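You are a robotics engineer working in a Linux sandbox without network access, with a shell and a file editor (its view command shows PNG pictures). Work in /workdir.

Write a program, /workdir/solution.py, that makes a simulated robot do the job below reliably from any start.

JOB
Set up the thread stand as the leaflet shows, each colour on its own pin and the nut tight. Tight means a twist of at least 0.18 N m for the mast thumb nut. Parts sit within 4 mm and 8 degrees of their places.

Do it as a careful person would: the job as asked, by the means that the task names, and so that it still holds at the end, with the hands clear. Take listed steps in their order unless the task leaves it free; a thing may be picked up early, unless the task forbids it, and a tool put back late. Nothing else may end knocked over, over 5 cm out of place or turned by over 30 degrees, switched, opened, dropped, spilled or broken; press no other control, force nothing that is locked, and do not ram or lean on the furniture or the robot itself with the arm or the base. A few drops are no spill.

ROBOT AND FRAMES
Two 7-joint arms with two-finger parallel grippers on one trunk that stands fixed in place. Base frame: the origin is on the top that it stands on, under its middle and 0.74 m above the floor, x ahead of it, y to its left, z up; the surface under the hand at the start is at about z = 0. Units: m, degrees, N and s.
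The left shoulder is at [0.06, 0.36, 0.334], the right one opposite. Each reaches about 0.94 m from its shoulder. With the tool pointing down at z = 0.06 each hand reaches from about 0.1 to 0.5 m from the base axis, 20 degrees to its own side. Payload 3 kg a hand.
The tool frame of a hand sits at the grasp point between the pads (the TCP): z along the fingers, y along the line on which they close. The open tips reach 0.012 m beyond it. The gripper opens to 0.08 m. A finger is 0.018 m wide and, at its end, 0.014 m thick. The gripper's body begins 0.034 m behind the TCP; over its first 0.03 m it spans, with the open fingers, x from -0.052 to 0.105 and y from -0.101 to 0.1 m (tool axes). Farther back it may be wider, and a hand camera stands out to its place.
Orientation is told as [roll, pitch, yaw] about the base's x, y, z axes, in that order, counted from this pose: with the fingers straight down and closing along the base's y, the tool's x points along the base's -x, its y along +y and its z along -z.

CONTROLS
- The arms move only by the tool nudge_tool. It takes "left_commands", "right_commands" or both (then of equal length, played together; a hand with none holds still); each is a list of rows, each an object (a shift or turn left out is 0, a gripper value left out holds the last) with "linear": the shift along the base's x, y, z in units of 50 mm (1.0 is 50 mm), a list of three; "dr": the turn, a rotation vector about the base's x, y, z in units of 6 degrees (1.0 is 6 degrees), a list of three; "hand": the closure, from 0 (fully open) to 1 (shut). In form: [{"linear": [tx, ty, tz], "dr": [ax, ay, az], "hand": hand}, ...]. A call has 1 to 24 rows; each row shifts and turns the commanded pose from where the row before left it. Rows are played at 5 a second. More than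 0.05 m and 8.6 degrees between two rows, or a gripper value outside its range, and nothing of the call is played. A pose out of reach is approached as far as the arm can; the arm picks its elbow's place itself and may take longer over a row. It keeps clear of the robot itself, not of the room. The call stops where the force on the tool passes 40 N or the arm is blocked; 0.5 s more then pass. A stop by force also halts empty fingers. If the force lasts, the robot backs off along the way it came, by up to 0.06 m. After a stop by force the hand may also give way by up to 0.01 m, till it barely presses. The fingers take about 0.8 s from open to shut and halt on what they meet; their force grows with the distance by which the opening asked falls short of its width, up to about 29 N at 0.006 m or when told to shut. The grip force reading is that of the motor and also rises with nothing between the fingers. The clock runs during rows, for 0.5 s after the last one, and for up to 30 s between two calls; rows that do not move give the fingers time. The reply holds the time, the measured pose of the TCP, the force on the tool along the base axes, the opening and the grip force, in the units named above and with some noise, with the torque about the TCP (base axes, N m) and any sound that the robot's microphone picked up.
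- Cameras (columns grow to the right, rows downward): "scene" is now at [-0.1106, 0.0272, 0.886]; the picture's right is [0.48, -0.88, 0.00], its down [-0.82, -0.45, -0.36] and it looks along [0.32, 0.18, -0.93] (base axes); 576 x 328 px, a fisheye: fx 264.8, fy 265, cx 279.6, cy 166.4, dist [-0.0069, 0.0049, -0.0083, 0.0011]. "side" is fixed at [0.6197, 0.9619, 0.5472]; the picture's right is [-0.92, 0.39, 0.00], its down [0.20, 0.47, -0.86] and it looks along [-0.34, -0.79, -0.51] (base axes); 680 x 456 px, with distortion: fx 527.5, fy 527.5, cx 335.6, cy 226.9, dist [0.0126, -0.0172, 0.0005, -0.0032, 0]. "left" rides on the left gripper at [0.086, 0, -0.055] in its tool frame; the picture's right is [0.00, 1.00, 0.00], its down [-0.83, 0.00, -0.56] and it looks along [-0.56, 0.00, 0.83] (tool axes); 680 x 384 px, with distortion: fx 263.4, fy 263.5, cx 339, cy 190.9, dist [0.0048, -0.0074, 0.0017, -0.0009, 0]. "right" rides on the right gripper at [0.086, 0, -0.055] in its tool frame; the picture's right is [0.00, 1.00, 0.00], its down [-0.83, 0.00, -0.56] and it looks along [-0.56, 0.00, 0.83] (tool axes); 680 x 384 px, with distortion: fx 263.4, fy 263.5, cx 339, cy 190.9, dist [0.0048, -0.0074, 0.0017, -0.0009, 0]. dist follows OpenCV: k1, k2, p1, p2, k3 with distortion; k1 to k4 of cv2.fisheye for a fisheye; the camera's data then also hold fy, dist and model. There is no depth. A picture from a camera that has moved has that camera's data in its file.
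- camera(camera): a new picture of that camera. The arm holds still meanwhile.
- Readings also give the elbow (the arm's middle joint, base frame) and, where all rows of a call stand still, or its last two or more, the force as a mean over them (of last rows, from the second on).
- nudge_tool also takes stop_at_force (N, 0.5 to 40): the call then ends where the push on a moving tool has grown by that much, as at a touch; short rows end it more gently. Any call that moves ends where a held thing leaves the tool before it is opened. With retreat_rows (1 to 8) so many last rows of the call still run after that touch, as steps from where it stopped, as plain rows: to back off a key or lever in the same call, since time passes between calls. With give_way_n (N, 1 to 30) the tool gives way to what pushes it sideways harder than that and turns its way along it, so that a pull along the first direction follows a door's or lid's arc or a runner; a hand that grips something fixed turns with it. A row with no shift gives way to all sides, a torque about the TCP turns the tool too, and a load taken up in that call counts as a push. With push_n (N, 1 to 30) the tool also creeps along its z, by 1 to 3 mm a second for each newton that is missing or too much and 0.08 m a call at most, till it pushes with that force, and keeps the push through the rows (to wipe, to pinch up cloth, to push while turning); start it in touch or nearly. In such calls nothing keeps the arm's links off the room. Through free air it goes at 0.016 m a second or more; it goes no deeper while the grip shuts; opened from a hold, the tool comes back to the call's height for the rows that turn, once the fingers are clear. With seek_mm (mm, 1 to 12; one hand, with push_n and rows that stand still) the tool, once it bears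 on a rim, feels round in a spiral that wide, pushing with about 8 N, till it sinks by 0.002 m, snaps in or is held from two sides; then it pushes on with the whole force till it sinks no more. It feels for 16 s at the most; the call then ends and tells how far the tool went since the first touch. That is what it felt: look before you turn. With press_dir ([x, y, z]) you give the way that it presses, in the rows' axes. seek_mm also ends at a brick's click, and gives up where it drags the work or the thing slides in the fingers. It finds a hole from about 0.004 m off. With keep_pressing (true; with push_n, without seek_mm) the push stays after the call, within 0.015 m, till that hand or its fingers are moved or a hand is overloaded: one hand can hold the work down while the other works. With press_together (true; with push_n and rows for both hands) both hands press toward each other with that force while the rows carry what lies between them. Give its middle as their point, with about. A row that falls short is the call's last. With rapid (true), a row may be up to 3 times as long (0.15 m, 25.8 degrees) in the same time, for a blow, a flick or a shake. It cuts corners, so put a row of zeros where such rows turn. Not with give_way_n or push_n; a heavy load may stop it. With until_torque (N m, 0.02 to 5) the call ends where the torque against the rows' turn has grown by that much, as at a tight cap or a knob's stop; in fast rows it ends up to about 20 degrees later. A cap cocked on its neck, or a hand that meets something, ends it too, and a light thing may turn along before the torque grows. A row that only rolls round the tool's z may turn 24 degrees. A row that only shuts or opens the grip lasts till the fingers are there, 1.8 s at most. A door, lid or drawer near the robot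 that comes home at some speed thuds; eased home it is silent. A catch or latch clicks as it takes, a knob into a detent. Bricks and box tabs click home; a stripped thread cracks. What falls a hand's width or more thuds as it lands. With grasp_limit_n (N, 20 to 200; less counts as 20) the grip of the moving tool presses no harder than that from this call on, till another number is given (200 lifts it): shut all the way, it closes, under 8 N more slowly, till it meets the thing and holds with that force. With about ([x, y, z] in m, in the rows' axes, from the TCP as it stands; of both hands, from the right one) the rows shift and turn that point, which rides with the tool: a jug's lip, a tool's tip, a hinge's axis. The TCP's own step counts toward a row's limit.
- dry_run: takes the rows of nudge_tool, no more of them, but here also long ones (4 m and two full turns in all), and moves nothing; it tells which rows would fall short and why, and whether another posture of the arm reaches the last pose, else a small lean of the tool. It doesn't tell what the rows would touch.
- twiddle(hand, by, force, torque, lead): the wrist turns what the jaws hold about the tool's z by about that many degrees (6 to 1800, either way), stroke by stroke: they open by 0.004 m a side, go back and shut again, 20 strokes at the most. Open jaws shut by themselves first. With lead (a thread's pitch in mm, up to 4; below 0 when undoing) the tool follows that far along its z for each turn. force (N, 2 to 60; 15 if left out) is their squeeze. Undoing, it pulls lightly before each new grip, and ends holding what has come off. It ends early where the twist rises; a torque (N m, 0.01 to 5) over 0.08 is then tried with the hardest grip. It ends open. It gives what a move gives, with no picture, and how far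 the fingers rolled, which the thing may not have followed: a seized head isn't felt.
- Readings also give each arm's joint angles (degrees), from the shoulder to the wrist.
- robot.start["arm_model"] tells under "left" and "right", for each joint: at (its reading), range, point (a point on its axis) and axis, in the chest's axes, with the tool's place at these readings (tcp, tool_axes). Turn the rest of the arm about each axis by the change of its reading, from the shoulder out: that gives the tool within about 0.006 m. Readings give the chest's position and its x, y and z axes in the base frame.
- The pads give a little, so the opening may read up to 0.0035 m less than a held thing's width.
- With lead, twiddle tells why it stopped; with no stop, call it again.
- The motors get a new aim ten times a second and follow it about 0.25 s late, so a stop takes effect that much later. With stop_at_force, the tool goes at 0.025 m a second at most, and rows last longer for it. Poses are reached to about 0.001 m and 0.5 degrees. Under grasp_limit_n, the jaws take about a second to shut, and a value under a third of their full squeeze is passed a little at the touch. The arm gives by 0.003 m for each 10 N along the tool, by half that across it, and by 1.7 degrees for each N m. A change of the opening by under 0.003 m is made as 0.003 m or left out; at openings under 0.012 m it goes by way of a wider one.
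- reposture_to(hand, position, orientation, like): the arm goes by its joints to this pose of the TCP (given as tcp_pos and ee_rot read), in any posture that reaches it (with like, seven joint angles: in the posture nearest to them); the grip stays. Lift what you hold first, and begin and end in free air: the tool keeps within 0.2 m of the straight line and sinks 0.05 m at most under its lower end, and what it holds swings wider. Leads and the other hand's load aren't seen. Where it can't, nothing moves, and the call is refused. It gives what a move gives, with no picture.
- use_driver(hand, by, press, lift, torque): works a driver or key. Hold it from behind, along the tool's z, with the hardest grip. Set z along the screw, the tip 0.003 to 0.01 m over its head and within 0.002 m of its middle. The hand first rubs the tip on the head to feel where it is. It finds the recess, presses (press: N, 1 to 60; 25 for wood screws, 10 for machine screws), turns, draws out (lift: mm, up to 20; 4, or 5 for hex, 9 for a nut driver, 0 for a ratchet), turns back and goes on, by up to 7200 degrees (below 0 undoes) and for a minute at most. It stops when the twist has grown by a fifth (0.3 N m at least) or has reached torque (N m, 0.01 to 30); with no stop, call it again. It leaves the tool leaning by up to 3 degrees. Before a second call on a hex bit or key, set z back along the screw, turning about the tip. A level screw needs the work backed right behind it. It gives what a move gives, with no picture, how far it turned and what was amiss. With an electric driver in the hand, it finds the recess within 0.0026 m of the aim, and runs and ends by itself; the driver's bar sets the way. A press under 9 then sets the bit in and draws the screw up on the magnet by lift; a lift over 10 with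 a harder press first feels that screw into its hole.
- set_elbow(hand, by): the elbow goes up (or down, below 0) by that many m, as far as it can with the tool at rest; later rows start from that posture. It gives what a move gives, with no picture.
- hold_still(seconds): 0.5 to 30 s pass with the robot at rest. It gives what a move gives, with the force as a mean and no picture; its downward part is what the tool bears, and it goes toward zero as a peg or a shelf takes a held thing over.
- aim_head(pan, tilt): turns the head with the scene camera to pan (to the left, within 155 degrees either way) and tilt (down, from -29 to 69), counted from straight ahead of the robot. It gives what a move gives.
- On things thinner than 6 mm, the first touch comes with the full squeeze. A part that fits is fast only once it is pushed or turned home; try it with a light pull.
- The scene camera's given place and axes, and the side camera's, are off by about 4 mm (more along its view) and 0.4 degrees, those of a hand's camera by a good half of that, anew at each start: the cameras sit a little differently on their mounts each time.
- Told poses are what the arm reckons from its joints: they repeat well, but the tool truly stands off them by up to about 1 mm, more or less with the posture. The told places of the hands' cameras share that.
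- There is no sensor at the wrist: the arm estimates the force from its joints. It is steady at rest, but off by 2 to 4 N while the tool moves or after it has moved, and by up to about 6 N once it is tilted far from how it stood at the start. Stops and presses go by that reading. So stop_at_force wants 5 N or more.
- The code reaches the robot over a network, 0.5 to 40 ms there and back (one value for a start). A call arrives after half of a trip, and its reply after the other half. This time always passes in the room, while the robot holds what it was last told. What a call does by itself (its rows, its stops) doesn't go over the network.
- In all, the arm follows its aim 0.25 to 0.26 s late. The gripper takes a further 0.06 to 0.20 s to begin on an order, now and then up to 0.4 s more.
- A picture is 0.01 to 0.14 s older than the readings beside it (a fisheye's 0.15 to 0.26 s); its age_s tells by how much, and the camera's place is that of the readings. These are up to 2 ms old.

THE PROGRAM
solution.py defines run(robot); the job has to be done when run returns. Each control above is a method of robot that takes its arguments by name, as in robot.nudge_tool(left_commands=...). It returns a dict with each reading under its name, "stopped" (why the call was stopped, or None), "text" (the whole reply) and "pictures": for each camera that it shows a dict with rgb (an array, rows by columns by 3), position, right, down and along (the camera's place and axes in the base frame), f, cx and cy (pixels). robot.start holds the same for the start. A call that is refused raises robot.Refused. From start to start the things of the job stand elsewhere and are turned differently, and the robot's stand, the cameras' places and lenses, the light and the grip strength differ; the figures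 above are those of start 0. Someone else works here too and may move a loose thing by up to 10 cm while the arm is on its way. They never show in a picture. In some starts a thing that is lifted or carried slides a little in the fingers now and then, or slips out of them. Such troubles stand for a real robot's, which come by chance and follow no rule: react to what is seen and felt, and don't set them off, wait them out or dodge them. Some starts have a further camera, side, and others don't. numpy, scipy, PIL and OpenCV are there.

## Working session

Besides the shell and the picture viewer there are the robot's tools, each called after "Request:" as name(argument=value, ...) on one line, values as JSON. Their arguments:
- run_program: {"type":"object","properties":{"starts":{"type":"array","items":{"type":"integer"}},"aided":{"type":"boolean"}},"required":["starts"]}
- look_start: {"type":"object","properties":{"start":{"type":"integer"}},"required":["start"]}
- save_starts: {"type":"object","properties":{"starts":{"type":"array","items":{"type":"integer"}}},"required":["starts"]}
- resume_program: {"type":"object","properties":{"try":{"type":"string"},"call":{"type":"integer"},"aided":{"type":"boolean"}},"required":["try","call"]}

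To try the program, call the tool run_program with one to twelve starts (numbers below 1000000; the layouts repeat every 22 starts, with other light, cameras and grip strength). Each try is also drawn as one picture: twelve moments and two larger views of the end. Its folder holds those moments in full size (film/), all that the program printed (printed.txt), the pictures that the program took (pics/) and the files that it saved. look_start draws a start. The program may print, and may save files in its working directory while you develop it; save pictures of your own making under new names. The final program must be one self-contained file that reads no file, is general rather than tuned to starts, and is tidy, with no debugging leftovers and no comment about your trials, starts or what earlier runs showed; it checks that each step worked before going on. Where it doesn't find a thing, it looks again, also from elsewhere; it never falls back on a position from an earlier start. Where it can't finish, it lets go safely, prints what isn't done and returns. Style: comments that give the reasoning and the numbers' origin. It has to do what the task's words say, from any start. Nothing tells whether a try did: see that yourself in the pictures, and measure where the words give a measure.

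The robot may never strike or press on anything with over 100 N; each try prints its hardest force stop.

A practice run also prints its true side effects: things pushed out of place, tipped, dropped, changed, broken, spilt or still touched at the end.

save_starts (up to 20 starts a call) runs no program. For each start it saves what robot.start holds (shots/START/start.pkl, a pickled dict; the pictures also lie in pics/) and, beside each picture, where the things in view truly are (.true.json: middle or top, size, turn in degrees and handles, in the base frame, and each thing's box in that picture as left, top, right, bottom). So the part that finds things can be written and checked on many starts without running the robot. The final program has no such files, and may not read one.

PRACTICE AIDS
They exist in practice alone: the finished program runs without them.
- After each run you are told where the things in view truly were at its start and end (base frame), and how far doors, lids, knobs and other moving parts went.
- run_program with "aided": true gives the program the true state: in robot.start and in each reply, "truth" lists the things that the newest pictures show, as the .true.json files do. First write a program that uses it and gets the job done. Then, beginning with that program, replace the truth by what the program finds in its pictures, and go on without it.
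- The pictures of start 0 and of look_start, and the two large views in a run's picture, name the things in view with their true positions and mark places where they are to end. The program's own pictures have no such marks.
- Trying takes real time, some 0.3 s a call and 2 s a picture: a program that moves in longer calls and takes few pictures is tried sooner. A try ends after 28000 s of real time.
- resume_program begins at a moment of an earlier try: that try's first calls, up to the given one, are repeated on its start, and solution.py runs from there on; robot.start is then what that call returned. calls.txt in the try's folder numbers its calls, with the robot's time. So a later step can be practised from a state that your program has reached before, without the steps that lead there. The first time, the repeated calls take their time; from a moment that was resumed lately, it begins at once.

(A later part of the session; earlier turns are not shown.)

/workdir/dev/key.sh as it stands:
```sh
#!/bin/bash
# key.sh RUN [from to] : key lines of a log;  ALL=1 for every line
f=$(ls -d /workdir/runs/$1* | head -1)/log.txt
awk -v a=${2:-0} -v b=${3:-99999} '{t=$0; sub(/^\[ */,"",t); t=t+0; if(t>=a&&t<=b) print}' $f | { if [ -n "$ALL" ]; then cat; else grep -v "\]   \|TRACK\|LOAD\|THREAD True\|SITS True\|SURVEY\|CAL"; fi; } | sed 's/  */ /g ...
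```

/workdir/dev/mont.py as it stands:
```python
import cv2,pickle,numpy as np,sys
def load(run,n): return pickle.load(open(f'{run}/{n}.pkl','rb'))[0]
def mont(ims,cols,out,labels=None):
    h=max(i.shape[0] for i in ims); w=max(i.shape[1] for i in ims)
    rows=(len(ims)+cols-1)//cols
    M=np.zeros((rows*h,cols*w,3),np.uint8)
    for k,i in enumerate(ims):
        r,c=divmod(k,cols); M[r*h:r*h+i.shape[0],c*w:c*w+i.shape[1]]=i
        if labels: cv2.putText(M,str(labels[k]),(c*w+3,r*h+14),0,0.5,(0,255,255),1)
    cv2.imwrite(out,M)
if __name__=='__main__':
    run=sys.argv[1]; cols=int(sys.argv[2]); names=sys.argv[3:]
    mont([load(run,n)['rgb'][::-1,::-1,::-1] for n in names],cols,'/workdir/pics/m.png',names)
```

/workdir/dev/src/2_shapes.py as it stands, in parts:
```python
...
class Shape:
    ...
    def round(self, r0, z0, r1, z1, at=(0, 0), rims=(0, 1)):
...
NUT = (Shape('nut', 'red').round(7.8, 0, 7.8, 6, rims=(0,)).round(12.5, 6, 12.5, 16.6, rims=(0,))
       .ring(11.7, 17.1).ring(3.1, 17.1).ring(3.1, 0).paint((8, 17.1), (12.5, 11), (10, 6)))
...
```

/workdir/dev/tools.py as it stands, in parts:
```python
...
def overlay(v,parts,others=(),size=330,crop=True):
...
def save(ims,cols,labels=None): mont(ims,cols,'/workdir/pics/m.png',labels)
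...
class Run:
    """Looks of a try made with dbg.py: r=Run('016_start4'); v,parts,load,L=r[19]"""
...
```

```bash
cd /workdir/dev; ALL=1 W=210 ./key.sh 039_start176 615 800 | grep -v "repos" | head -150
```

```text
[ 616.0 122 c308 p65] nudge l 2.7s [404.1 214.1 161. ] [ -0.7 0.7 -28.2] F[ 2.1 0.4 -2.2] gap 47.5 
[ 620.5 122 c311 p65] nudge r 1.1s [ 439.9 -559.7 279.6] [0. 0.2 0. ] F[-2.2 1.1 -0.3] gap 44.3 
[ 625.8 123 c314 p65] nudge r 1.6s [ 465.4 -197.7 161.8] [ -0.2 -9.8 119.9] F[-3.1 -0.3 -0.4] gap 44.3 
[ 625.8 123 c315 p66] look 66
[ 630.8 123 c316 p66] nudge r 5.0s [ 466. -197.8 103.5] [ 0. -10.2 119.9] F[-2.2 -0.8 -0.5] gap 44.3 stop_at_force=7 
[ 633.1 123 c317 p66] nudge r 2.3s [ 465.6 -198.1 83.5] [ 0. -10.2 119.9] F[-1.2 -1. -0.9] gap 44.3 stop_at_force=7 
[ 635.6 123 c318 p66] nudge r 2.5s [ 466.6 -197.5 61.5] [ 0.1 -9.7 119.9] F[-0.4 0.6 -2.6] gap 44.3 stop_at_force=7 
[ 637.0 123 c319 p66] nudge r 1.4s [ 466.6 -197.5 61.5] [ 0.2 -9.7 119.9] F[-0.3 0.6 -2.6] gap 31.5 
[ 641.9 123 c320 p66] nudge r 4.9s [ 465.3 -198.1 161.8] [ 0.1 -9.7 119.9] F[-3. 0.1 -1.7] gap 31.5 stop_at_force=20 
[ 641.9 123 c320 p66] TOOK holder [ 465.5 -198.2 109.3] tilt 0.1 yaw -0.1 s0.80 gap 31.5 lean 10
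[ 643.7 123 c321 p66] nudge r 1.8s [ 465.2 -198. 221.9] [ 0.2 -9.7 119.9] F[-2.5 -0.3 -0.9] gap 31.5 
[ 651.0 123 c325 p66] nudge r 2.2s [393.6 70.9 200.5] [ 0.2 -9.6 151.4] F[-0.7 0.6 -2.5] gap 30.4 stop_at_force=7 
[ 651.0 123 c326 p67] look 67
[ 651.0 123 c326 p67] LOAD 67 0.85 hold [ 1. -0.4 57.2] [ 0.2 -0.3 -0.1] moved [-0.6 0.4 4.8] 
[ 651.0 123 c326 p67] TRACK [67] base [347.8 152.9 0.4] tilt 0.1 yaw 1.6 s0.75 | 
[ 653.3 123 c327 p67] nudge r 2.3s [407.9 98.2 200.7] [ 0.1 -9.6 151.4] F[-1.5 -0.6 -2.7] gap 30.4 stop_at_force=7 
[ 654.4 123 c328 p67] nudge r 1.1s [409.2 97. 200.6] [ 0.1 -9.6 151.9] F[-1.9 0. -3.6] gap 30.4 stop_at_force=7 
[ 658.1 123 c329 p67] nudge r 3.7s [409.3 96.6 160. ] [ 0.6 -9.7 151.4] F[-0.3 0.1 -3.1] gap 30.4 stop_at_force=7 
[ 658.1 123 c330 p68] look 68
[ 658.1 123 c330 p68] LOAD 68 0.87 hold [ 0.9 -0.7 57.2] [ 0.6 -0.2 -0.4] moved [-0.7 -0.2 4.8] 
[ 658.1 123 c330 p68] >>> Once more: the base is not where it was.
[ 659.7 123 c331 p68] nudge r 1.6s [409.3 96.6 205.4] [ 0.6 -9.7 151.4] F[-2.1 0.4 -0.9] gap 30.4 
[ 662.6 123 c333 p68] nudge r 2.1s [394.5 70.6 205. ] [ 0.6 -9.7 151.4] F[-0.7 0.8 -1.7] gap 30.4 stop_at_force=7 
[ 662.6 123 c334 p69] look 69
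[ 662.6 123 c334 p69] LOAD 69 0.85 hold [ 1.3 -0.8 57.7] [ 0.3 -0.2 -0.2] moved [-0.8 0.4 5.3] 
[ 662.6 124 c334 p69] TRACK [69] base [347.5 153.4 -0.2] tilt 0.2 yaw 1.6 s0.75 | 
[ 664.8 124 c335 p69] nudge r 2.2s [407.6 95.5 205.2] [ 0.6 -9.7 151.4] F[-1. 1.1 -2.1] gap 30.4 stop_at_force=7 
[ 665.9 124 c336 p69] nudge r 1.1s [409. 97.3 205.3] [ 0.6 -9.7 151.4] F[-1.4 1. -2.6] gap 30.4 stop_at_force=7 
[ 670.1 124 c337 p69] nudge r 4.2s [409.1 97.9 158.7] [ 0.6 -9.7 151.4] F[-1.3 0. -0.7] gap 30.4 stop_at_force=7 
[ 670.1 124 c338 p70] look 70
[ 670.1 124 c338 p70] LOAD 70 0.87 hold [ 1.1 -0.5 57.2] [ 0.6 -0.2 -0.4] moved [-0.6 0.1 4.9] 
[ 670.1 124 c338 p70] TRACK [69, 70] base [347.6 153.2 0.2] tilt 0.2 yaw 1.7 s0.75 | 
[ 671.7 124 c339 p70] nudge r 1.6s [409.1 97.3 151.2] [ 1. -9.3 150.9] F[-1.9 1.1 -1.2] gap 30.4 stop_at_force=7 
[ 673.6 124 c340 p70] nudge r 1.9s [408.9 97.1 141.5] [ 1. -9.4 150.9] F[-1.4 1.3 -1.2] gap 30.4 stop_at_force=7 
[ 678.5 124 c341 p70] nudge r 4.9s [408.8 97.2 81.5] [ 1. -9.3 150.9] F[ 0.3 -0.1 -2. ] gap 30.4 stop_at_force=7 
[ 678.5 124 c341 p70] THREAD True height 0.2 entry 66
[ 679.9 124 c342 p70] nudge r 1.4s [408.8 97.2 81.5] [ 1. -9.3 150.9] F[ 0.4 0. -1.7] gap 44.3 
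[ 682.1 124 c343 p70] nudge r 2.2s [409. 97.1 114.2] [ 1. -9.3 150.9] F[ 0.1 -1. -0.8] gap 44.3 stop_at_force=12 
[ 682.1 124 c344 p71] look 71
[ 682.1 124 c344 p71] TRACK [71] base [347.9 153.3 0.1] tilt 0.1 yaw 1.6 s0.75 | 
[ 682.1 124 c344 p71] SITS True [71] holder [407.4 97. 24.2] tilt 0.1 yaw 1.6 s0.88 off [-0. 0.4 -0.3] 
[ 683.7 124 c345 p71] nudge r 1.6s [409. 97.1 114.1] [ 1. -9.3 150.9] F[-0.1 -1. -0.9] gap 80.0 
[ 685.3 124 c346 p71] nudge r 1.6s [409.5 97. 174.3] [ 1. -9.3 150.9] F[-1.1 -1.1 -1.2] gap 80.0 
[ 690.5 124 c349 p72] look 72
[ 692.2 124 c351 p73] look 73
[ 694.7 124 c354 p74] look 74
[ 696.1 124 c356 p75] look 75
[ 698.7 124 c359 p76] look 76
[ 700.4 124 c361 p77] look 77
[ 701.6 124 c363 p78] look 78
[ 703.2 124 c365 p79] look 79
[ 705.8 124 c368 p80] look 80
[ 709.2 124 c370 p80] nudge l 1.6s [459.9 639.9 279.8] [0. 0.1 0.1] F[ 0.1 1.1 -1. ] gap 80.0 
[ 710.7 125 c372 p81] look 81
[ 713.3 125 c375 p82] look 82
[ 716.1 125 c378 p83] look 83
[ 717.4 125 c380 p84] look 84
[ 720.0 125 c383 p85] look 85
[ 722.7 125 c386 p86] look 86
[ 723.8 125 c388 p87] look 87
[ 726.5 125 c391 p88] look 88
[ 729.1 125 c394 p89] look 89
[ 729.1 162 c394 p89] PLAN right mast [ 482.8 -145.5 8.1] tilt 0.0 yaw 0.0 s0.78 -> mast cost 3.8
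[ 765.3 162 c398 p89] nudge r 1.7s [ 439.9 -560. 279.5] [0.1 0. 0.1] F[-0.4 1.2 -2.3] gap 21.2 
[ 768.3 162 c401 p90] look 90
[ 770.2 162 c402 p90] nudge r 1.9s [ 482.4 -145.1 252.3] [ 0.1 0.1 90. ] F[-0.5 0. -2.3] gap 21.2 stop_at_force=7 
[ 770.2 162 c403 p91] look 91
[ 774.8 162 c404 p91] nudge r 4.6s [ 483. -145.3 199.7] [ 0.1 0.1 90. ] F[ 0.4 -0.6 -0.1] gap 21.2 stop_at_force=7 
[ 776.1 162 c405 p91] nudge r 1.3s [ 482.9 -145.3 199.7] [-0.4 0. 90. ] F[ 0. -1.1 -0.1] gap 10.1 
[ 779.5 162 c406 p91] nudge r 3.4s [ 482.1 -144.1 262.7] [-0.4 0. 90. ] F[-1. -0.5 -3.3] gap 10.1 stop_at_force=20 
[ 779.5 162 c406 p91] TOOK mast [ 482.2 -144.2 71.4] tilt 0.1 yaw 0.0 s0.80 gap 10.1 lean 0
[ 781.1 162 c407 p91] nudge r 1.6s [ 481.9 -144.5 337.4] [-0.4 0. 90. ] F[-1.2 0.4 -3.9] gap 10.1 
[ 784.2 162 c409 p91] hold_ r 1.7s [448.5 -4.9 343.4] [ -0.3 0.6 111.4] F[-2.5 0.1 -1.5] gap 0.0 seconds=1.2 
[ 785.7 162 c410 p91] nudge r 1.5s [448.5 -4.8 343.3] [ -0.3 0.6 111.4] F[-2.4 0.1 -1.6] gap 21.0 
[ 785.7 162 c410 p91] >>> Once more: the mast has slipped out of the fingers.
[ 787.4 162 c411 p91] nudge r 1.7s [448.5 -4.8 343.2] [ -0.3 0.6 111.4] F[-2.3 0.1 -1.5] gap 79.8 
[ 791.5 162 c414 p92] look 92
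[ 796.5 162 c418 p93] look 93
```

View /workdir/runs/039_start176/film.png

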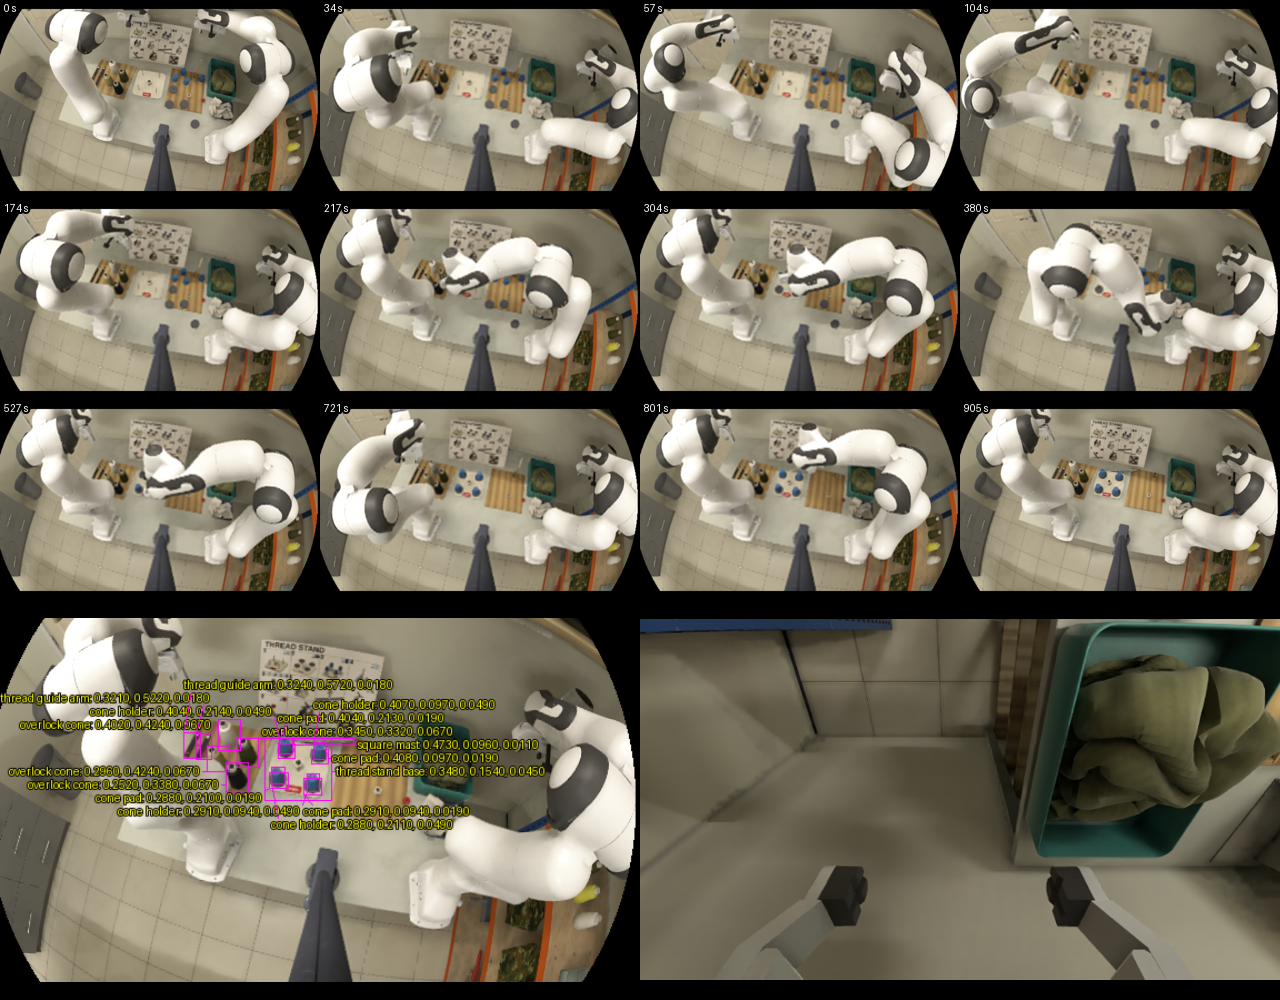

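```bash
cd /workdir/dev; cat offl.py; cat tools.py | head -70; W=200 ./key.sh 039_start176 785 905 | head -30
```

```text
from tools import *
def offline(name,n):
    r=Run(name)
    j=job_at(r,n);j.hand='left';j.tried=Counter()
    j.parked={}
    for h in HANDS:
        side=1 if h=='left' else -1
        arm=j.world.arms[h]
        q,_=arm.postures_for(pose([.46,side*.64,.28],TOOL_DOWN)[None])
        j.parked[h]=q[np.argmin(arm.strain(q))]
    j.posture=lambda hand:j.parked[hand]
    return r,j
def postures(r):
    f=open(r.dir+'/postures.pkl','rb');P_=[]
    try:
        while True: P_.append(pickle.load(f))
    except EOFError: pass
    return P_

eul=lambda T:Rotation.from_matrix(T[:3,:3]@TOOL_DOWN).as_euler('xyz',degrees=True).round()
def show(j,pl):
    if not pl: return None
    P=Planner(j.world,pl.hand,j.parked[other_hand(pl.hand)],pl.part);st=P.stances(pl.takes,hand_points(.069)[::5],0)
    out=[pl.hand,desc(pl.part),round(pl.cost,1),pl.seat.name if pl.seat else np.array(pl.goals[0])[:3,3]*1e3,'brush',j.world.brush]
    for s in st[:3]:
        k=pl.takes[s[1]];q,_=P.arm.solve(s[2][None],k.tool,rounds=12)
        out+=['\n    ',eul(k.tool),k.slant,k.tool[:3,3]*1e3,np.degrees(q[0]).round(),(j.world.self_room(pl.hand,q,P.idle)[:,0]*1e3).round()]
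    return ' '.join(map(str,out))
def repark(j):
    for h in HANDS:
        side=1 if h=='left' else -1
        tools=[pose([x,side*y,z],TOOL_DOWN) for x,y in BERTHS for z in (.28,.32)];cloud=hand_points(.08)
        free=np.flatnonzero(room_left(carry(np.array(tools),cloud),np.r_[j.world.obstacles(),LOOSE[None]])>ROOMY)
        o=[Option(.4*k,tools[i],UP) for k,i in enumerate(free)]
        st=Planner(j.world,h,j.parked[other_hand(h)]).stances(o,cloud,0);j.parked[h]=st[0][2]
        print('park',h,o[st[0][1]].tool[:3,3]*1e3,np.degrees(st[0][2]).round())
import pickle,sys,time
sys.path.insert(0,'/workdir/dev');sys.path.insert(0,'/workdir')
from lib import *
from mont import mont
np.set_printoptions(precision=1,suppress=True,linewidth=170)
MOUNT=pose([.086,0,-.055],turn(turn_of(np.c_[[0,1,0],[-.83,0,-.56],[-.56,0,.83]])))
def view(run,name,cam,gap=.08):
    p=pickle.load(open(f'/workdir/runs/{run}/{name}.pkl','rb'))[0]
    told=pose(p['position'],turn(turn_of(np.c_[p['right'],p['down'],p['along']])))
    return View(p,cam,told@inverse(MOUNT),gap)
def P(shape,x,y,z=0,yaw=0): return Part(shape,pose(np.array([x,y,z])*MM,about_z(yaw*DEG)))
def desc(p): return f"{p.shape.name} {(p.pose[:3,3]*1e3)} tilt {tilt(p.pose)/DEG:.1f} yaw {heading(p.pose)/DEG:.1f}"
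def overlay(v,parts,others=(),size=330,crop=True):
    uvs=[];cols=[]
    for p in parts:
        pts,n,off,cl,sh=matches(p,v,2,in_the_way(p,v,list(others)+list(parts)))
        if len(pts): uvs.append(v.pixels(carry(inverse(v.pose),pts)));cols+= [(0,255,0) if c>.5 and abs(o)<.8 else (0,0,255) for o,c in zip(off,cl)]
    uv=np.concatenate(uvs) if uvs else np.zeros((0,2))
    if crop and len(uv):
        c=(uv.min(0)+uv.max(0))/2; sc=size/((uv.max(0)-uv.min(0)).max()*1.15+10); sz=(size,size)
    else: c=np.array([340,192]);sc=1;sz=(680,384)
    A=np.array([[-sc,0,sz[0]/2+sc*c[0]],[0,-sc,sz[1]/2+sc*c[1]]])
    im=cv2.warpAffine(np.clip(v.image,0,255).astype(np.uint8)[...,::-1].copy(),A,sz,flags=cv2.INTER_CUBIC)
    for a,col in zip(uv@A[:,:2].T+A[:,2],cols): cv2.circle(im,tuple(np.round(a*16).astype(int)),16 if crop else 8,col,-1,cv2.LINE_AA,4)
    return im
def save(ims,cols,labels=None): mont(ims,cols,'/workdir/pics/m.png',labels)
import glob,re
SH={s.name:s for s in (BASE,MAST,ARM,PAD,HOLDER,CONE,SPACER,NUT)}
class Run:
    """Looks of a try made with dbg.py: r=Run('016_start4'); v,parts,load,L=r[19]"""
    def __init__(s,name):
        s.dir=glob.glob(f'/workdir/runs/{name}*')[0];s.L={};f=open(s.dir+'/looks.pkl','rb')
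        try:
            while True: l=pickle.load(f);s.L[l['n']]=l
        except EOFError: pass
        s.files=sorted((p for p in glob.glob(s.dir+'/pics/*.png') if not p.split('/')[-1].startswith('000')),key=lambda p:int(p.split('/')[-1].split('_')[0]));s.cams={h:Camera() for h in HANDS}
    def __getitem__(s,n):
        l=s.L[n];cam=s.cams[l['hand']];cam.offset=l['offset'].copy();cam.gains=l['gains']
        v=View(dict(l['pic'],rgb=cv2.imread(s.files[n-1])[...,::-1].copy()),cam,l['tool'],l['gap']);v.n=n
        parts=[Part(SH[a],p) for a,p,_ in l['parts']];load=next((p for p,x in zip(parts,l['parts']) if x[2]),None)
        return v,parts,load,l
def world_of(r,n):
    """World as it was at look n of a Run."""
    s=int(r.dir.split('start')[-1]);w=World(pickle.load(open(f'/workdir/shots/{s%22}/start.pkl','rb')))
    first=next(k for k in sorted(r.L) if any(a=='mast' for a,_,_ in r.L[k]['parts']))
    w.furnish([Part(MAST,p) for a,p,_ in r.L[first]['parts'] if a=='mast'][0]);w.parts=r[n][1];return w
def calibrated(r,ns):
    vs=[r[n][0] for n in ns]
    for h in HANDS: r.cams[h].offset=[l for l in r.L.values() if l['hand']==h][-1]['offset'].copy()
    return vs
def job_at(r,n):
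    """A Job without a robot, as it was at look n; parts within 8 mm of a seat count as seated."""
    j=Job.__new__(Job);j.world=world_of(r,n);j.steps=leaflet();j.seats=[a for b in j.steps for a in b];j.cameras=r.cams
    j.load=next((p for p,x in zip(j.world.parts,r.L[n]['parts']) if x[2]),None)
    for s in j.seats:
        if j.known(s.carrier):
            s.part=next((p for p in j.known(s.shape) if p is not j.load and np.linalg.norm((p.pose-j.place_of(s))[:3,3])<.008),None)
    return j

def heading(frame): return np.arctan2(frame[1, 0], frame[0, 0])
[ 785.7 162 c410 p91] >>> Once more: the mast has slipped out of the fingers.
[ 800.9 177 c421 p94] >>> Once more: no way is found to take a mast.
[ 838.9 190 c438 p97] >>> Once more: no way is found to take a mast.
[ 864.6 201 c450 p100] >>> Once more: no way is found to take a mast.
[ 889.9 212 c462 p103] >>> Stopping: no way is found to take a mast.
[ 904.8 212 c465 p103] >>> Not done: mast, black cone, white cone, green cone, khaki cone, lower guide arm, spacer, upper guide arm, nut, tightening the nut.
[ 904.8 212 c465 p103] >>> END
```

```bash
cd /workdir/dev; ALL=1 W=200 ./key.sh 039_start164 1170 1420 | grep -v "repos\|look \|stop_at_force=7 *$" | head -90
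```

```text
[1171.3 189 c591 p118] nudge l 1.3s [460.1 639.7 280. ] [0.1 0.1 0.1] F[-1.3 -0.6 -0.5] gap 36.4 
[1190.6 189 c599 p120] nudge l 1.5s [443.3 -23.7 15.9] [ 0.2 -0.1 -70. ] F[ 0.6 -0.4 0.9] gap 24.2 
[1197.3 189 c600 p120] nudge l 6.7s [440.5 -22.3 160. ] [ 0.2 -0.1 -70. ] F[-0.3 1. 0.6] gap 24.2 stop_at_force=20 
[1197.3 189 c600 p120] TOOK nut [440.5 -22.3 144.5] tilt 0.0 yaw -89.7 s0.76 gap 24.2 lean 0
[1198.6 190 c601 p120] nudge l 1.3s [440.7 -22.5 174.7] [ 0.2 -0.1 -70. ] F[-0.2 1. -0.7] gap 24.2 
[1205.3 190 c606 p121] LOAD 121 0.82 hold [ 2.5 0.1 13.7] [ 0.3 1.9 -0. ] moved [ 2.8 0.7 -1.9] 
[1209.5 190 c608 p122] LOAD 122 0.84 hold [ 2.7 0.1 13.7] [ 0.5 1.8 -0.1] moved [ 3. 0.7 -2. ] 
[1209.5 190 c608 p122] TRACK [121, 122] base [267.4 -54.7 0.5] tilt 0.3 yaw -90.4 s0.88 | mast [267. -55.1 13.5] tilt 0.3 yaw -45.4 s0.70
[1215.5 190 c612 p123] LOAD 123 0.81 hold [ 2.9 0.1 13.6] [ 0.6 2.1 -0.1] moved [ 3.2 0.8 -2.1] 
[1215.5 191 c612 p123] TRACK [121, 122, 123] base [267.4 -54.7 0.3] tilt 0.2 yaw -90.4 s0.88 | mast [266.7 -54.9 13.8] tilt 0.2 yaw -45.4 s0.70
[1219.0 191 c614 p123] nudge l 1.2s [268.8 -57. 250.5] [ 0.7 -2.2 -45.8] F[ 0. -0.4 0.2] gap 24.2 stop_at_force=7 stopped in row 4 (left hand): the force on the tool changed by as much
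[1220.7 191 c615 p123] hold_ l 1.7s [268.8 -57.1 250.5] [ 0.7 -2.2 -45.8] F[ 0. -0.3 -0.5] gap 24.2 seconds=1.2 
[1224.7 191 c616 p123] nudge l 4.0s [268.8 -58. 250.5] [ 0.7 -2.1 110.3] F[-0.8 1. 6.3] gap 24.2 push_n=5 
[1230.0 191 c618 p123] nudge l 4.0s [269. -57.8 256.2] [ 0.7 -2.1 -45.9] F[ 1. -0.1 0.9] gap 24.2 
[1230.0 191 c618 p123] THREAD False height 22.9 entry 14
[1230.0 191 c618 p123] >>> The nut has met the rim of its seat.
[1232.3 191 c621 p124] LOAD 124 0.79 hold [ 3.1 0.2 13.5] [ 0.7 2. -0.1] moved [ 3.4 0.7 -2.1] 
[1232.3 191 c621 p124] TRACK [121, 122, 124] base [267.4 -54.7 0.5] tilt 0.2 yaw -90.3 s0.88 | mast [267.1 -55.1 13.4] tilt 0.2 yaw -45.3 s0.70
[1235.8 191 c623 p124] nudge l 1.3s [268.2 -56.4 250.5] [ 0.7 -2.1 -45.9] F[ 0.4 -0.2 -0.1] gap 24.2 stop_at_force=7 stopped in row 3 (left hand): the force on the tool changed by as much
[1237.5 191 c624 p124] hold_ l 1.7s [268.2 -56.4 250.5] [ 0.7 -2.1 -45.9] F[ 0.5 -0.3 -0.5] gap 24.2 seconds=1.2 
[1241.4 191 c625 p124] nudge l 3.9s [268.7 -56.5 250.5] [ 0.3 -2.1 110.5] F[ 1.2 -0.4 6. ] gap 24.2 push_n=5 
[1246.6 191 c627 p124] nudge l 3.9s [268.2 -55.7 255.9] [ 0.6 -2.3 -46. ] F[-0.3 0.1 -0.6] gap 24.2 
[1246.6 191 c627 p124] THREAD False height 22.9 entry 14
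[1246.6 191 c627 p124] >>> The nut has met the rim of its seat.
[1248.8 191 c630 p125] LOAD 125 0.78 hold [ 3. 0.3 13.3] [ 0.8 2. -0.1] moved [ 3.3 0.6 -2.3] 
[1248.8 192 c630 p125] TRACK [121, 122, 125] base [267.4 -54.6 0.6] tilt 0.1 yaw -90.3 s0.88 | mast [267. -53.9 14.8] tilt 0.1 yaw -45.3 s0.70
[1252.2 192 c632 p125] nudge l 1.3s [270.1 -57.7 250.5] [ 0.9 -1.9 -45.6] F[-1.2 0.1 -0.5] gap 24.2 stop_at_force=7 stopped in row 4 (left hand): the force on the tool changed by as much
[1254.0 192 c633 p125] hold_ l 1.8s [270.1 -57.7 250.5] [ 0.9 -1.9 -45.6] F[-1.1 0. -0.9] gap 24.2 seconds=1.2 
[1257.9 192 c634 p125] nudge l 3.9s [269.3 -58.1 250.5] [ 0.6 -1.9 110.1] F[-0.3 1.9 4.4] gap 24.2 push_n=5 
[1263.1 192 c636 p125] nudge l 3.9s [269.8 -57.3 257.5] [ 0.6 -2.3 -46.2] F[ 0.5 -1.9 0.5] gap 24.2 
[1263.1 192 c636 p125] THREAD False height 23.4 entry 14
[1263.1 192 c636 p125] >>> The nut has met the rim of its seat.
[1265.4 192 c639 p126] LOAD 126 0.83 hold [ 3.4 0.1 13.5] [ 0.9 2.2 -0.1] moved [ 3.8 0.9 -2.2] 
[1265.4 192 c639 p126] TRACK [121, 122, 126] base [267.4 -54.5 0.5] tilt 0.2 yaw -90.4 s0.88 | mast [266.7 -54.5 13.8] tilt 0.2 yaw -45.4 s0.70
[1269.0 192 c641 p126] nudge l 1.3s [270.2 -56.6 250.5] [ 1. -2.5 -45.7] F[-0.5 -0.1 1.2] gap 24.2 stop_at_force=7 stopped in row 4 (left hand): the force on the tool changed by as much
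[1270.7 192 c642 p126] hold_ l 1.7s [270.3 -56.6 250.5] [ 1. -2.5 -45.7] F[-0.6 -0.2 0.8] gap 24.2 seconds=1.2 
[1274.6 192 c643 p126] nudge l 3.9s [270. -56.7 250.4] [ 0.8 -2.1 110.1] F[-0.9 0.8 6.3] gap 24.2 push_n=5 
[1279.9 192 c645 p126] nudge l 4.0s [270.1 -56.3 256.7] [ 0.8 -2.4 -46.2] F[ 0.6 -0.5 -0.5] gap 24.2 
[1279.9 192 c645 p126] THREAD False height 23.4 entry 14
[1279.9 192 c645 p126] >>> The nut has met the rim of its seat.
[1282.2 193 c648 p127] LOAD 127 0.76 hold [ 0.2 -1. 15.2] [ 0.1 0.4 -0. ] moved [-0.1 1. -0.3] 
[1282.2 193 c648 p127] TRACK [121, 122, 127] base [267.4 -54.5 0.7] tilt 0.2 yaw -90.4 s0.88 | mast [267.1 -54.6 13.7] tilt 0.2 yaw -45.4 s0.70
[1285.0 193 c651 p128] LOAD 128 0.77 hold [ 2.5 0. 13.9] [ 0.3 2. -0. ] moved [ 2.8 0.8 -1.8] 
[1285.0 194 c651 p128] TRACK [121, 122, 128] base [267.4 -54.7 0.4] tilt 0.3 yaw -90.4 s0.88 | mast [266.9 -55.3 13.5] tilt 0.3 yaw -45.4 s0.70
[1287.9 194 c654 p129] LOAD 129 0.83 hold [ 2.7 0.4 13.6] [ 0.9 2. -0.1] moved [ 3.1 0.3 -2.1] 
[1287.9 194 c654 p129] TRACK [121, 122, 129] base [267.4 -54.9 0.1] tilt 0.4 yaw -90.4 s0.88 | mast [266.3 -55.7 14.4] tilt 0.4 yaw -45.4 s0.70
[1291.2 194 c656 p129] nudge l 1.2s [267.5 -58.3 250.6] [ 0.4 -2. -45.6] F[-1.1 -0.2 -0.1] gap 24.2 stop_at_force=7 stopped in row 3 (left hand): the force on the tool changed by as much
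[1292.9 194 c657 p129] hold_ l 1.7s [267.5 -58.4 250.7] [ 0.5 -2. -45.6] F[-1.1 -0.2 0. ] gap 24.2 seconds=1.2 
[1296.8 194 c658 p129] nudge l 3.9s [268. -58. 250.3] [ 0.8 -2. 110.4] F[-0.9 0.5 6.6] gap 24.2 push_n=5 
[1302.1 194 c660 p129] nudge l 4.0s [267.5 -57.9 256.9] [ 0.6 -2.2 -46.1] F[-0.9 0.1 0.3] gap 24.2 
[1302.1 194 c660 p129] THREAD False height 22.9 entry 14
[1302.1 194 c660 p129] >>> The nut has met the rim of its seat.
[1304.3 194 c663 p130] LOAD 130 0.77 hold [ 0.1 -0.6 15.4] [ 0.1 0.3 -0. ] moved [-0.1 0.5 -0.1] 
[1304.3 195 c663 p130] TRACK [121, 122, 130] base [267.3 -54.6 0.4] tilt 0.3 yaw -90.3 s0.88 | mast [266.6 -55. 13.5] tilt 0.3 yaw -45.3 s0.70
[1307.1 195 c666 p131] LOAD 131 0.75 hold [ 0.2 -1. 15.2] [ 0. 0.5 -0. ] moved [-0. 1. -0.4] 
[1307.1 196 c666 p131] TRACK [121, 122, 131] base [267.4 -54.6 0.6] tilt 0.2 yaw -90.4 s0.88 | mast [266.9 -54.7 13.5] tilt 0.2 yaw -45.4 s0.70
[1311.0 196 c668 p131] nudge l 1.5s [265.4 -53.2 250.3] [ 0. -0.6 -45.8] F[-0.5 0.4 2.1] gap 24.2 stop_at_force=7 stopped in row 5 (left hand): the force on the tool changed by as much
[1312.7 196 c669 p131] hold_ l 1.7s [265.5 -53.2 250.5] [ 0. -0.6 -45.8] F[-0.5 0.4 2.1] gap 24.2 seconds=1.2 
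[1316.6 196 c670 p131] nudge l 3.9s [265.9 -53.4 250.5] [ 0. -0.1 110.3] F[-0.1 -1.2 2.3] gap 24.2 push_n=5 
[1321.8 196 c672 p131] nudge l 3.9s [265. -53.4 258.5] [ 0.1 -0.6 -45.9] F[-0.1 -1. 0.2] gap 24.2 
[1321.8 196 c672 p131] THREAD False height 23.8 entry 14
[1321.8 196 c672 p131] >>> The nut has met the rim of its seat.
[1324.1 196 c675 p132] LOAD 132 0.78 hold [ 2.6 0.3 13.9] [ 0.4 2.5 -0.1] moved [ 3.1 0.5 -1.8] 
[1324.1 196 c675 p132] TRACK [121, 122, 132] base [267.3 -54.7 0.4] tilt 0.4 yaw -90.4 s0.88 | mast [266.5 -55.3 13.6] tilt 0.4 yaw -45.4 s0.70
[1327.0 196 c678 p133] LOAD 133 0.78 hold [ 0.1 -1.1 15.1] [ 0.1 0.1 -0. ] moved [-0.3 1. -0.4] 
[1327.0 197 c678 p133] TRACK [121, 122, 133] base [267.5 -54.6 0.5] tilt 0.2 yaw -90.3 s0.88 | mast [267.1 -54.3 14.3] tilt 0.2 yaw -45.3 s0.70
[1329.9 197 c681 p134] LOAD 134 0.80 hold [ 2.7 -0. 13.8] [0.2 2.4 0. ] moved [ 3.1 0.9 -1.9] 
[1329.9 198 c681 p134] TRACK [121, 122, 134] base [267.4 -54.6 0.6] tilt 0.2 yaw -90.4 s0.88 | mast [266.8 -55.3 13.5] tilt 0.2 yaw -45.4 s0.70
[1332.8 198 c684 p135] LOAD 135 0.80 hold [ 3.1 0.4 13.7] [ 0.5 2.2 -0. ] moved [ 3.5 0.6 -1.9] 
[1332.8 198 c684 p135] TRACK [121, 122, 135] base [267.3 -54.6 0.6] tilt 0.3 yaw -90.4 s0.88 | mast [266.6 -55. 13.7] tilt 0.3 yaw -45.4 s0.70
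[1336.3 198 c686 p135] nudge l 1.2s [272. -59.2 250.6] [ 0.3 -2. -45.6] F[-0.3 0. 1.5] gap 24.2 stop_at_force=7 stopped in row 3 (left hand): the force on the tool changed by as much
[1338.0 198 c687 p135] hold_ l 1.7s [272. -59.3 250.6] [ 0.3 -2. -45.6] F[-0.3 -0.1 1. ] gap 24.2 seconds=1.2 
[1341.9 198 c688 p135] nudge l 3.9s [270.6 -59.3 250.3] [ 0.5 -2. 110.5] F[-0.6 1.1 4.6] gap 24.2 push_n=5 
[1347.2 198 c690 p135] nudge l 4.0s [271.1 -58.9 257.1] [ 0.2 -2.3 -45.9] F[ 0.2 -1.2 0.1] gap 24.2 
[1347.2 198 c690 p135] THREAD False height 23.7 entry 14
[1347.2 198 c690 p135] >>> The nut has met the rim of its seat.
[1348.6 198 c691 p135] >>> Once more: the nut does not go on.
[1353.6 198 c695 p136] LOAD 136 0.83 hold [ 3. 0.3 13.6] [ 0.4 2.1 -0. ] moved [ 3.4 0.6 -2.1] 
[1357.8 198 c697 p137] LOAD 137 0.84 hold [ 2.9 0.4 13.3] [ 0.4 2. -0. ] moved [ 3.3 0.6 -2.3] 
[1357.8 199 c697 p137] TRACK [136, 137] base [267.2 -54.7 0.1] tilt 0.1 yaw -90.4 s0.88 | mast [267.4 -54.7 13.6] tilt 0.1 yaw -45.4 s0.70
[1363.5 199 c701 p138] LOAD 138 0.73 hold [ 0.2 -0.7 15.3] [ 0.2 0.1 -0. ] moved [-0.1 0.7 -0.2] 
[1363.5 199 c701 p138] TRACK [136, 137, 138] base [267.2 -54.7 0.1] tilt 0.1 yaw -90.4 s0.88 | mast [267. -54.9 13.6] tilt 0.1 yaw -45.4 s0.70
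[1366.3 199 c704 p139] LOAD 139 0.76 hold [ 2.8 -0.2 14. ] [ 0.3 2.2 -0. ] moved [ 3.1 1. -1.7] 
[1366.3 200 c704 p139] TRACK [136, 137, 139] base [267.3 -54.6 0.3] tilt 0.1 yaw -90.4 s0.88 | mast [267.4 -54.1 13.6] tilt 0.1 yaw -45.4 s0.70
[1368.9 200 c707 p140] LOAD 140 0.83 hold [ 2.8 0.1 13.7] [ 0.8 2.2 -0.1] moved [ 3.2 0.7 -2. ] 
[1368.9 200 c707 p140] TRACK [136, 137, 140] base [267.3 -54.5 0.4] tilt 0.1 yaw -90.3 s0.88 | mast [267.3 -53.9 13.8] tilt 0.1 yaw -45.3 s0.70
[1372.5 200 c709 p140] nudge l 1.3s [269.7 -56.9 250.3] [ 1.3 -2.2 -45.4] F[ 0.6 0.7 -1.1] gap 24.2 stop_at_force=7 stopped in row 4 (left hand): the force on the tool changed by as much
[1374.2 200 c710 p140] hold_ l 1.7s [269.6 -56.9 250.3] [ 1.3 -2.2 -45.4] F[ 0.6 0.7 -1.5] gap 24.2 seconds=1.2 
[1378.1 200 c711 p140] nudge l 3.9s [269. -57.6 250.5] [ 0.9 -1.9 110.3] F[-0.5 0.1 5.3] gap 24.2 push_n=5 
[1383.3 200 c713 p140] nudge l 3.9s [269.1 -56.7 257. ] [ 1.2 -2.1 -46. ] F[-0.3 1.4 -0.4] gap 24.2 
```

```bash
cd /workdir/dev; ALL=1 W=260 ./key.sh 039_start175 535 580 | head -40; ALL=1 W=260 ./key.sh 039_start172 610 622 | head -20
```

```text
[ 536.1 126 c263 p59] nudge r 5.0s [ 297.1 -443.6 108.3] [ 8.8 -4.8 -61.8] F[1.1 0.7 0.2] gap 44.5 stop_at_force=7 
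[ 538.9 126 c264 p59] nudge r 2.8s [ 298.4 -443.2 82.8] [ 8.7 -5.3 -61.8] F[ 0.2 0.8 -1.1] gap 44.5 stop_at_force=7 
[ 538.9 126 c265 p60] look 60
[ 542.3 126 c266 p60] nudge r 3.4s [ 300. -443.3 48.8] [ 8.7 -5.3 -61.8] F[ 0.5 0.1 -1.5] gap 44.5 stop_at_force=7 
[ 543.6 126 c267 p60] nudge r 1.3s [ 300. -443.4 48.8] [ 8.7 -5.3 -61.8] F[ 0.5 0.1 -1.5] gap 34.2 
[ 549.2 126 c268 p60] nudge r 5.6s [ 293. -445.7 166.4] [ 8.7 -5.3 -61.8] F[ 0.7 -0.1 -2. ] gap 34.2 stop_at_force=20 
[ 549.2 126 c268 p60] TOOK holder [ 292.9 -431.9 123.3] tilt 17.1 yaw 0.0 s0.82 gap 34.2 lean 20
[ 551.3 127 c269 p60] repos r 2.1s [ 394. -216.1 207.9] [ 25.9 18. -106.5] F[ 1.1 0.2 -4.5] gap 34.2 dq [22. -6. 16. 0. 43. 12. 47.] err 0.9 rooms [ 65. 441. 466. 52.] 
[ 551.3 127 c270 p60] REFUSED reposture_to right it found no way there; nothing moved [ 410.1 -133. 218.4] q [ 4. -14. 16. 160. -87. -5. -105.] rooms [ 52. 357. 459. 52.]
[ 551.3 127 c270 p60] >>> Once more: reposture_to was refused: it found no way there; nothing moved.
[ 551.3 127 c271 p60] REFUSED reposture_to right it found no way there; nothing moved [ 445.3 -115.4 222.8] q [-14. -11. 36. 155. -77. -4. -85.] rooms [ 51. 366. 446. 52.]
[ 551.3 127 c271 p60] >>> Once more: reposture_to was refused: it found no way there; nothing moved.
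[ 551.3 127 c272 p60] REFUSED reposture_to right it found no way there; nothing moved [ 445.3 -115.4 222.8] q [-14. -11. 36. 155. -77. -4. -85.] rooms [ 51. 366. 446. 52.]
[ 551.3 127 c272 p60] >>> Once more: reposture_to was refused: it found no way there; nothing moved.
[ 551.3 127 c273 p60] REFUSED reposture_to right it found no way there; nothing moved [ 444.3 -131.9 247.9] q [ 6. -17. 21. 157. -78. 11. -138.] rooms [ 57. 367. 412. 52.]
[ 551.3 127 c273 p60] >>> Elsewhere: reposture_to was refused: it found no way there; nothing moved.
[ 551.3 127 c274 p60] REFUSED reposture_to right it found no way there; nothing moved [ 509.5 -222.5 246.7] q [ -3. -12. 16. 152. -82. 12. -139.] rooms [ 75. 442. 470. 52.]
[ 551.3 127 c274 p60] >>> Elsewhere: reposture_to was refused: it found no way there; nothing moved.
[ 551.3 128 c275 p60] REFUSED reposture_to right it found no way there; nothing moved [ 442.1 -136.3 293.7] q [ -3. -23. 21. 156. -92. -7. -83.] rooms [ 66. 370. 444. 52.]
[ 551.3 128 c275 p60] >>> Elsewhere: reposture_to was refused: it found no way there; nothing moved.
[ 554.2 128 c276 p60] repos r 2.9s [ 437.2 -146.5 239.1] [ 26.9 29.4 -126. ] F[-0.3 -0.4 -3.4] gap 34.2 dq [18. 0. -6. -0. 36. 16. -6.] err 1.5 rooms [ 53. 377. 440. 52.] 
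[ 555.8 128 c277 p60] repos r 1.6s [ 423.6 -113.3 238.8] [ 15.7 27.3 -151.5] F[ 0.8 1.4 -2.4] gap 34.2 dq [18. 0. -5. 0. 38. 16. -7.] err 0.7 rooms [ 55. 337. 383. 52.] 
[ 557.3 128 c278 p60] repos r 1.5s [341.9 -85.3 209.1] [ 5.4 9. -171.1] F[ 0.2 -0.1 -1.4] gap 34.2 dq [19. 0. -6. -0. 36. 16. -6.] err 2.1 rooms [ 79. 280. 352. 52.] 
[ 559.0 128 c279 p60] repos r 1.7s [199.4 -46.1 193.2] [ -0.2 -20. -179.8] F[ 1.4 1.1 -0.6] gap 34.2 dq [20. 1. -8. -0. 35. 16. -5.] err 1.9 rooms [136. 207. 310. 52.] 
[ 559.0 128 c280 p61] look 61
[ 564.0 128 c281 p61] nudge r 5.0s [199.9 -45.7 133.4] [ -0.2 -19.9 -179.8] F[ 0.9 1.2 -1. ] gap 34.2 stop_at_force=7 
[ 569.0 128 c282 p61] nudge r 5.0s [199.5 -46.1 74.2] [ 0. -20.4 -179.8] F[0.8 1.1 1.1] gap 34.2 stop_at_force=7 
[ 570.9 128 c283 p61] nudge r 1.9s [198.9 -46.4 59.9] [ -0.2 -19.9 179.8] F[ 1.7 -0.5 0.8] gap 34.2 stop_at_force=7 
[ 573.6 128 c284 p61] nudge r 2.7s [200.6 -46.3 44.6] [ -0.2 -20. -179.8] F[ 1.1 -0.6 2.2] gap 34.2 stop_at_force=7 stopped in row 11 (right hand): the force on the tool changed by as mu
[ 575.3 128 c285 p61] hold_ r 1.7s [200.5 -46.3 44.6] [ -0.2 -20. -179.8] F[ 0.9 -0.4 1.7] gap 34.2 seconds=1.2 
[ 576.6 128 c286 p61] nudge r 1.3s [200.5 -46.3 44.5] [ -0.2 -20. -179.8] F[ 0.9 -0.5 1.6] gap 45.1 
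[ 578.7 128 c287 p61] nudge r 2.1s [199.8 -46.1 74.2] [ -0.2 -20. -179.8] F[ 3.6 -1.1 -0.5] gap 45.1 stop_at_force=7 
[ 578.7 130 c287 p61] PLAN left holder [201.2 -46.2 1. ] tilt 0.0 yaw -119.9 s0.82 -> holder for green cost 2.0
[ 612.6 137 c311 p64] nudge r 5.2s [ 440.8 -400. 161.8] [ 0.2 -10. 89.9] F[ 1. 0. -2.] gap 32.9 stop_at_force=20 
[ 612.6 137 c311 p64] TOOK holder [ 440.5 -400.1 115.3] tilt 0.4 yaw 0.0 s0.85 gap 32.9 lean 10
[ 615.7 139 c312 p64] nudge r 3.1s [ 441. -400.3 206.8] [ 0. -10. 89.8] F[ 1.2 1.2 -1.1] gap 32.9 
[ 617.2 139 c313 p64] repos r 1.5s [ 526.1 -412.4 251.9] [-19.8 17.5 139.3] F[ 0.6 -0.3 -1.7] gap 32.9 dq [ 9. 2. -12. -3. -32. -23. -30.] err 3.9 rooms [ 64. 479. 639. 52.] 
[ 618.8 139 c314 p64] repos r 1.6s [ 546.1 -364.3 298.3] [ 0.2 48.3 -157.5] F[ 0.3 -2.9 -2.6] gap 32.9 dq [ 10. 4. -14. -3. -35. -22. -28.] err 3.3 rooms [ 42. 487. 646. 52.] 
[ 618.8 139 c315 p64] REFUSED reposture_to right it found no way there; nothing moved [ 481.3 -306.3 308.2] q [-109. 33. 87. 148. -113. -27. -177.] rooms [ 40. 498. 655. 52.]
[ 618.8 139 c315 p64] >>> Once more: reposture_to was refused: it found no way there; nothing moved.
[ 620.6 139 c316 p64] repos r 1.8s [ 546.7 -223.4 283.5] [ -12.4 47.3 -156.4] F[ 0.6 -2.2 -2.6] gap 32.9 dq [26. -3. -9. -1. 12. -4. -1.] err 6.5 rooms [ 42. 501. 580. 52.] 
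[ 622.0 139 c317 p64] repos r 1.4s [512.7 -91.2 271.7] [ -21.1 45.3 -153.4] F[ 0.8 -1.4 -0.5] gap 32.9 dq [25. -2. -7. 0. 18. -4. -7.] err 3.8 rooms [ 56. 453. 463. 52.] 
```

```bash
cd /workdir/dev; export OMP_NUM_THREADS=1; ALL=1 W=200 ./key.sh 039_start164 1383 1430 | grep -v "repos\|look " | head -20; grep -n "NUT\b" src/2_shapes.py; cat > /tmp/n1.py <<'EOF'
from tools import *
ims=[];lab=[]
for name,ns in (('039_start164',(123,127,133)),('039_start173',(125,128,131)),('039_start169',(122,123,124))):
    r=Run(name)
    for n in ns:
        v,parts,load,l=r[n]
        if load is None or load.shape is not NUT: continue
        ims.append(overlay(v,[load]));lab.append(f'{name[-3:]} {n} {np.round(l["hold"][:3,3]*1e3,1)}')
save(ims,3,lab)
EOF
PYTHONPATH=$PYTHONPATH:. python3 /tmp/n1.py
```

```text
[1383.3 200 c713 p140] nudge l 3.9s [269.1 -56.7 257. ] [ 1.2 -2.1 -46. ] F[-0.3 1.4 -0.4] gap 24.2 
[1383.3 200 c713 p140] THREAD False height 23.5 entry 14
[1383.3 200 c713 p140] >>> The nut has met the rim of its seat.
[1384.4 200 c714 p140] nudge l 1.1s [268.7 -57.3 259.4] [ 1.2 -2.1 -45.4] F[-0.2 0.3 0.7] gap 24.2 stop_at_force=7 
[1385.5 200 c715 p140] nudge l 1.1s [268.7 -56.9 259.2] [ 0.8 -2.5 -45.9] F[-0.5 0.5 -1.4] gap 24.2 stop_at_force=7 
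[1385.5 200 c716 p141] LOAD 141 0.82 hold [ 3. 0.2 13.6] [ 1.1 2.1 -0.2] moved [ 3.4 0.6 -2.1] 
[1385.5 201 c716 p141] TRACK [136, 137, 141] base [267.1 -54.6 0.3] tilt 0.1 yaw -90.3 s0.88 | mast [266.9 -54.7 13.4] tilt 0.1 yaw -45.3 s0.70
[1387.7 201 c717 p141] nudge l 2.2s [267.4 -55.6 250.3] [ 1.1 -2.2 -45.9] F[-0.5 1.3 0.4] gap 24.2 stop_at_force=7 
[1389.6 201 c718 p141] nudge l 1.9s [267.3 -55.7 241.8] [ 1. -2.1 -45.9] F[-1.5 0.4 -0.5] gap 24.2 stop_at_force=7 
[1393.5 201 c719 p141] nudge l 3.9s [267.5 -55.6 241.3] [ 1. -2. 110.3] F[-0.7 0.8 4.8] gap 24.2 push_n=5 
[1393.5 201 c719 p141] THREAD True height 8.3 entry 14
[1395.3 201 c720 p141] nudge l 1.8s [267.3 -55.8 241.3] [ 1. -2. 110.3] F[-0.7 -1.5 -0.2] gap 36.2 
[1396.4 201 c721 p141] nudge l 1.1s [267.1 -54.8 241. ] [ 1. -2. 110.3] F[-0.5 -1.3 -0.9] gap 36.2 stop_at_force=7 
149:NUT = (Shape('nut', 'red').round(7.8, 0, 7.8, 6, rims=(0,)).round(12.5, 6, 12.5, 16.6, rims=(0,))
```

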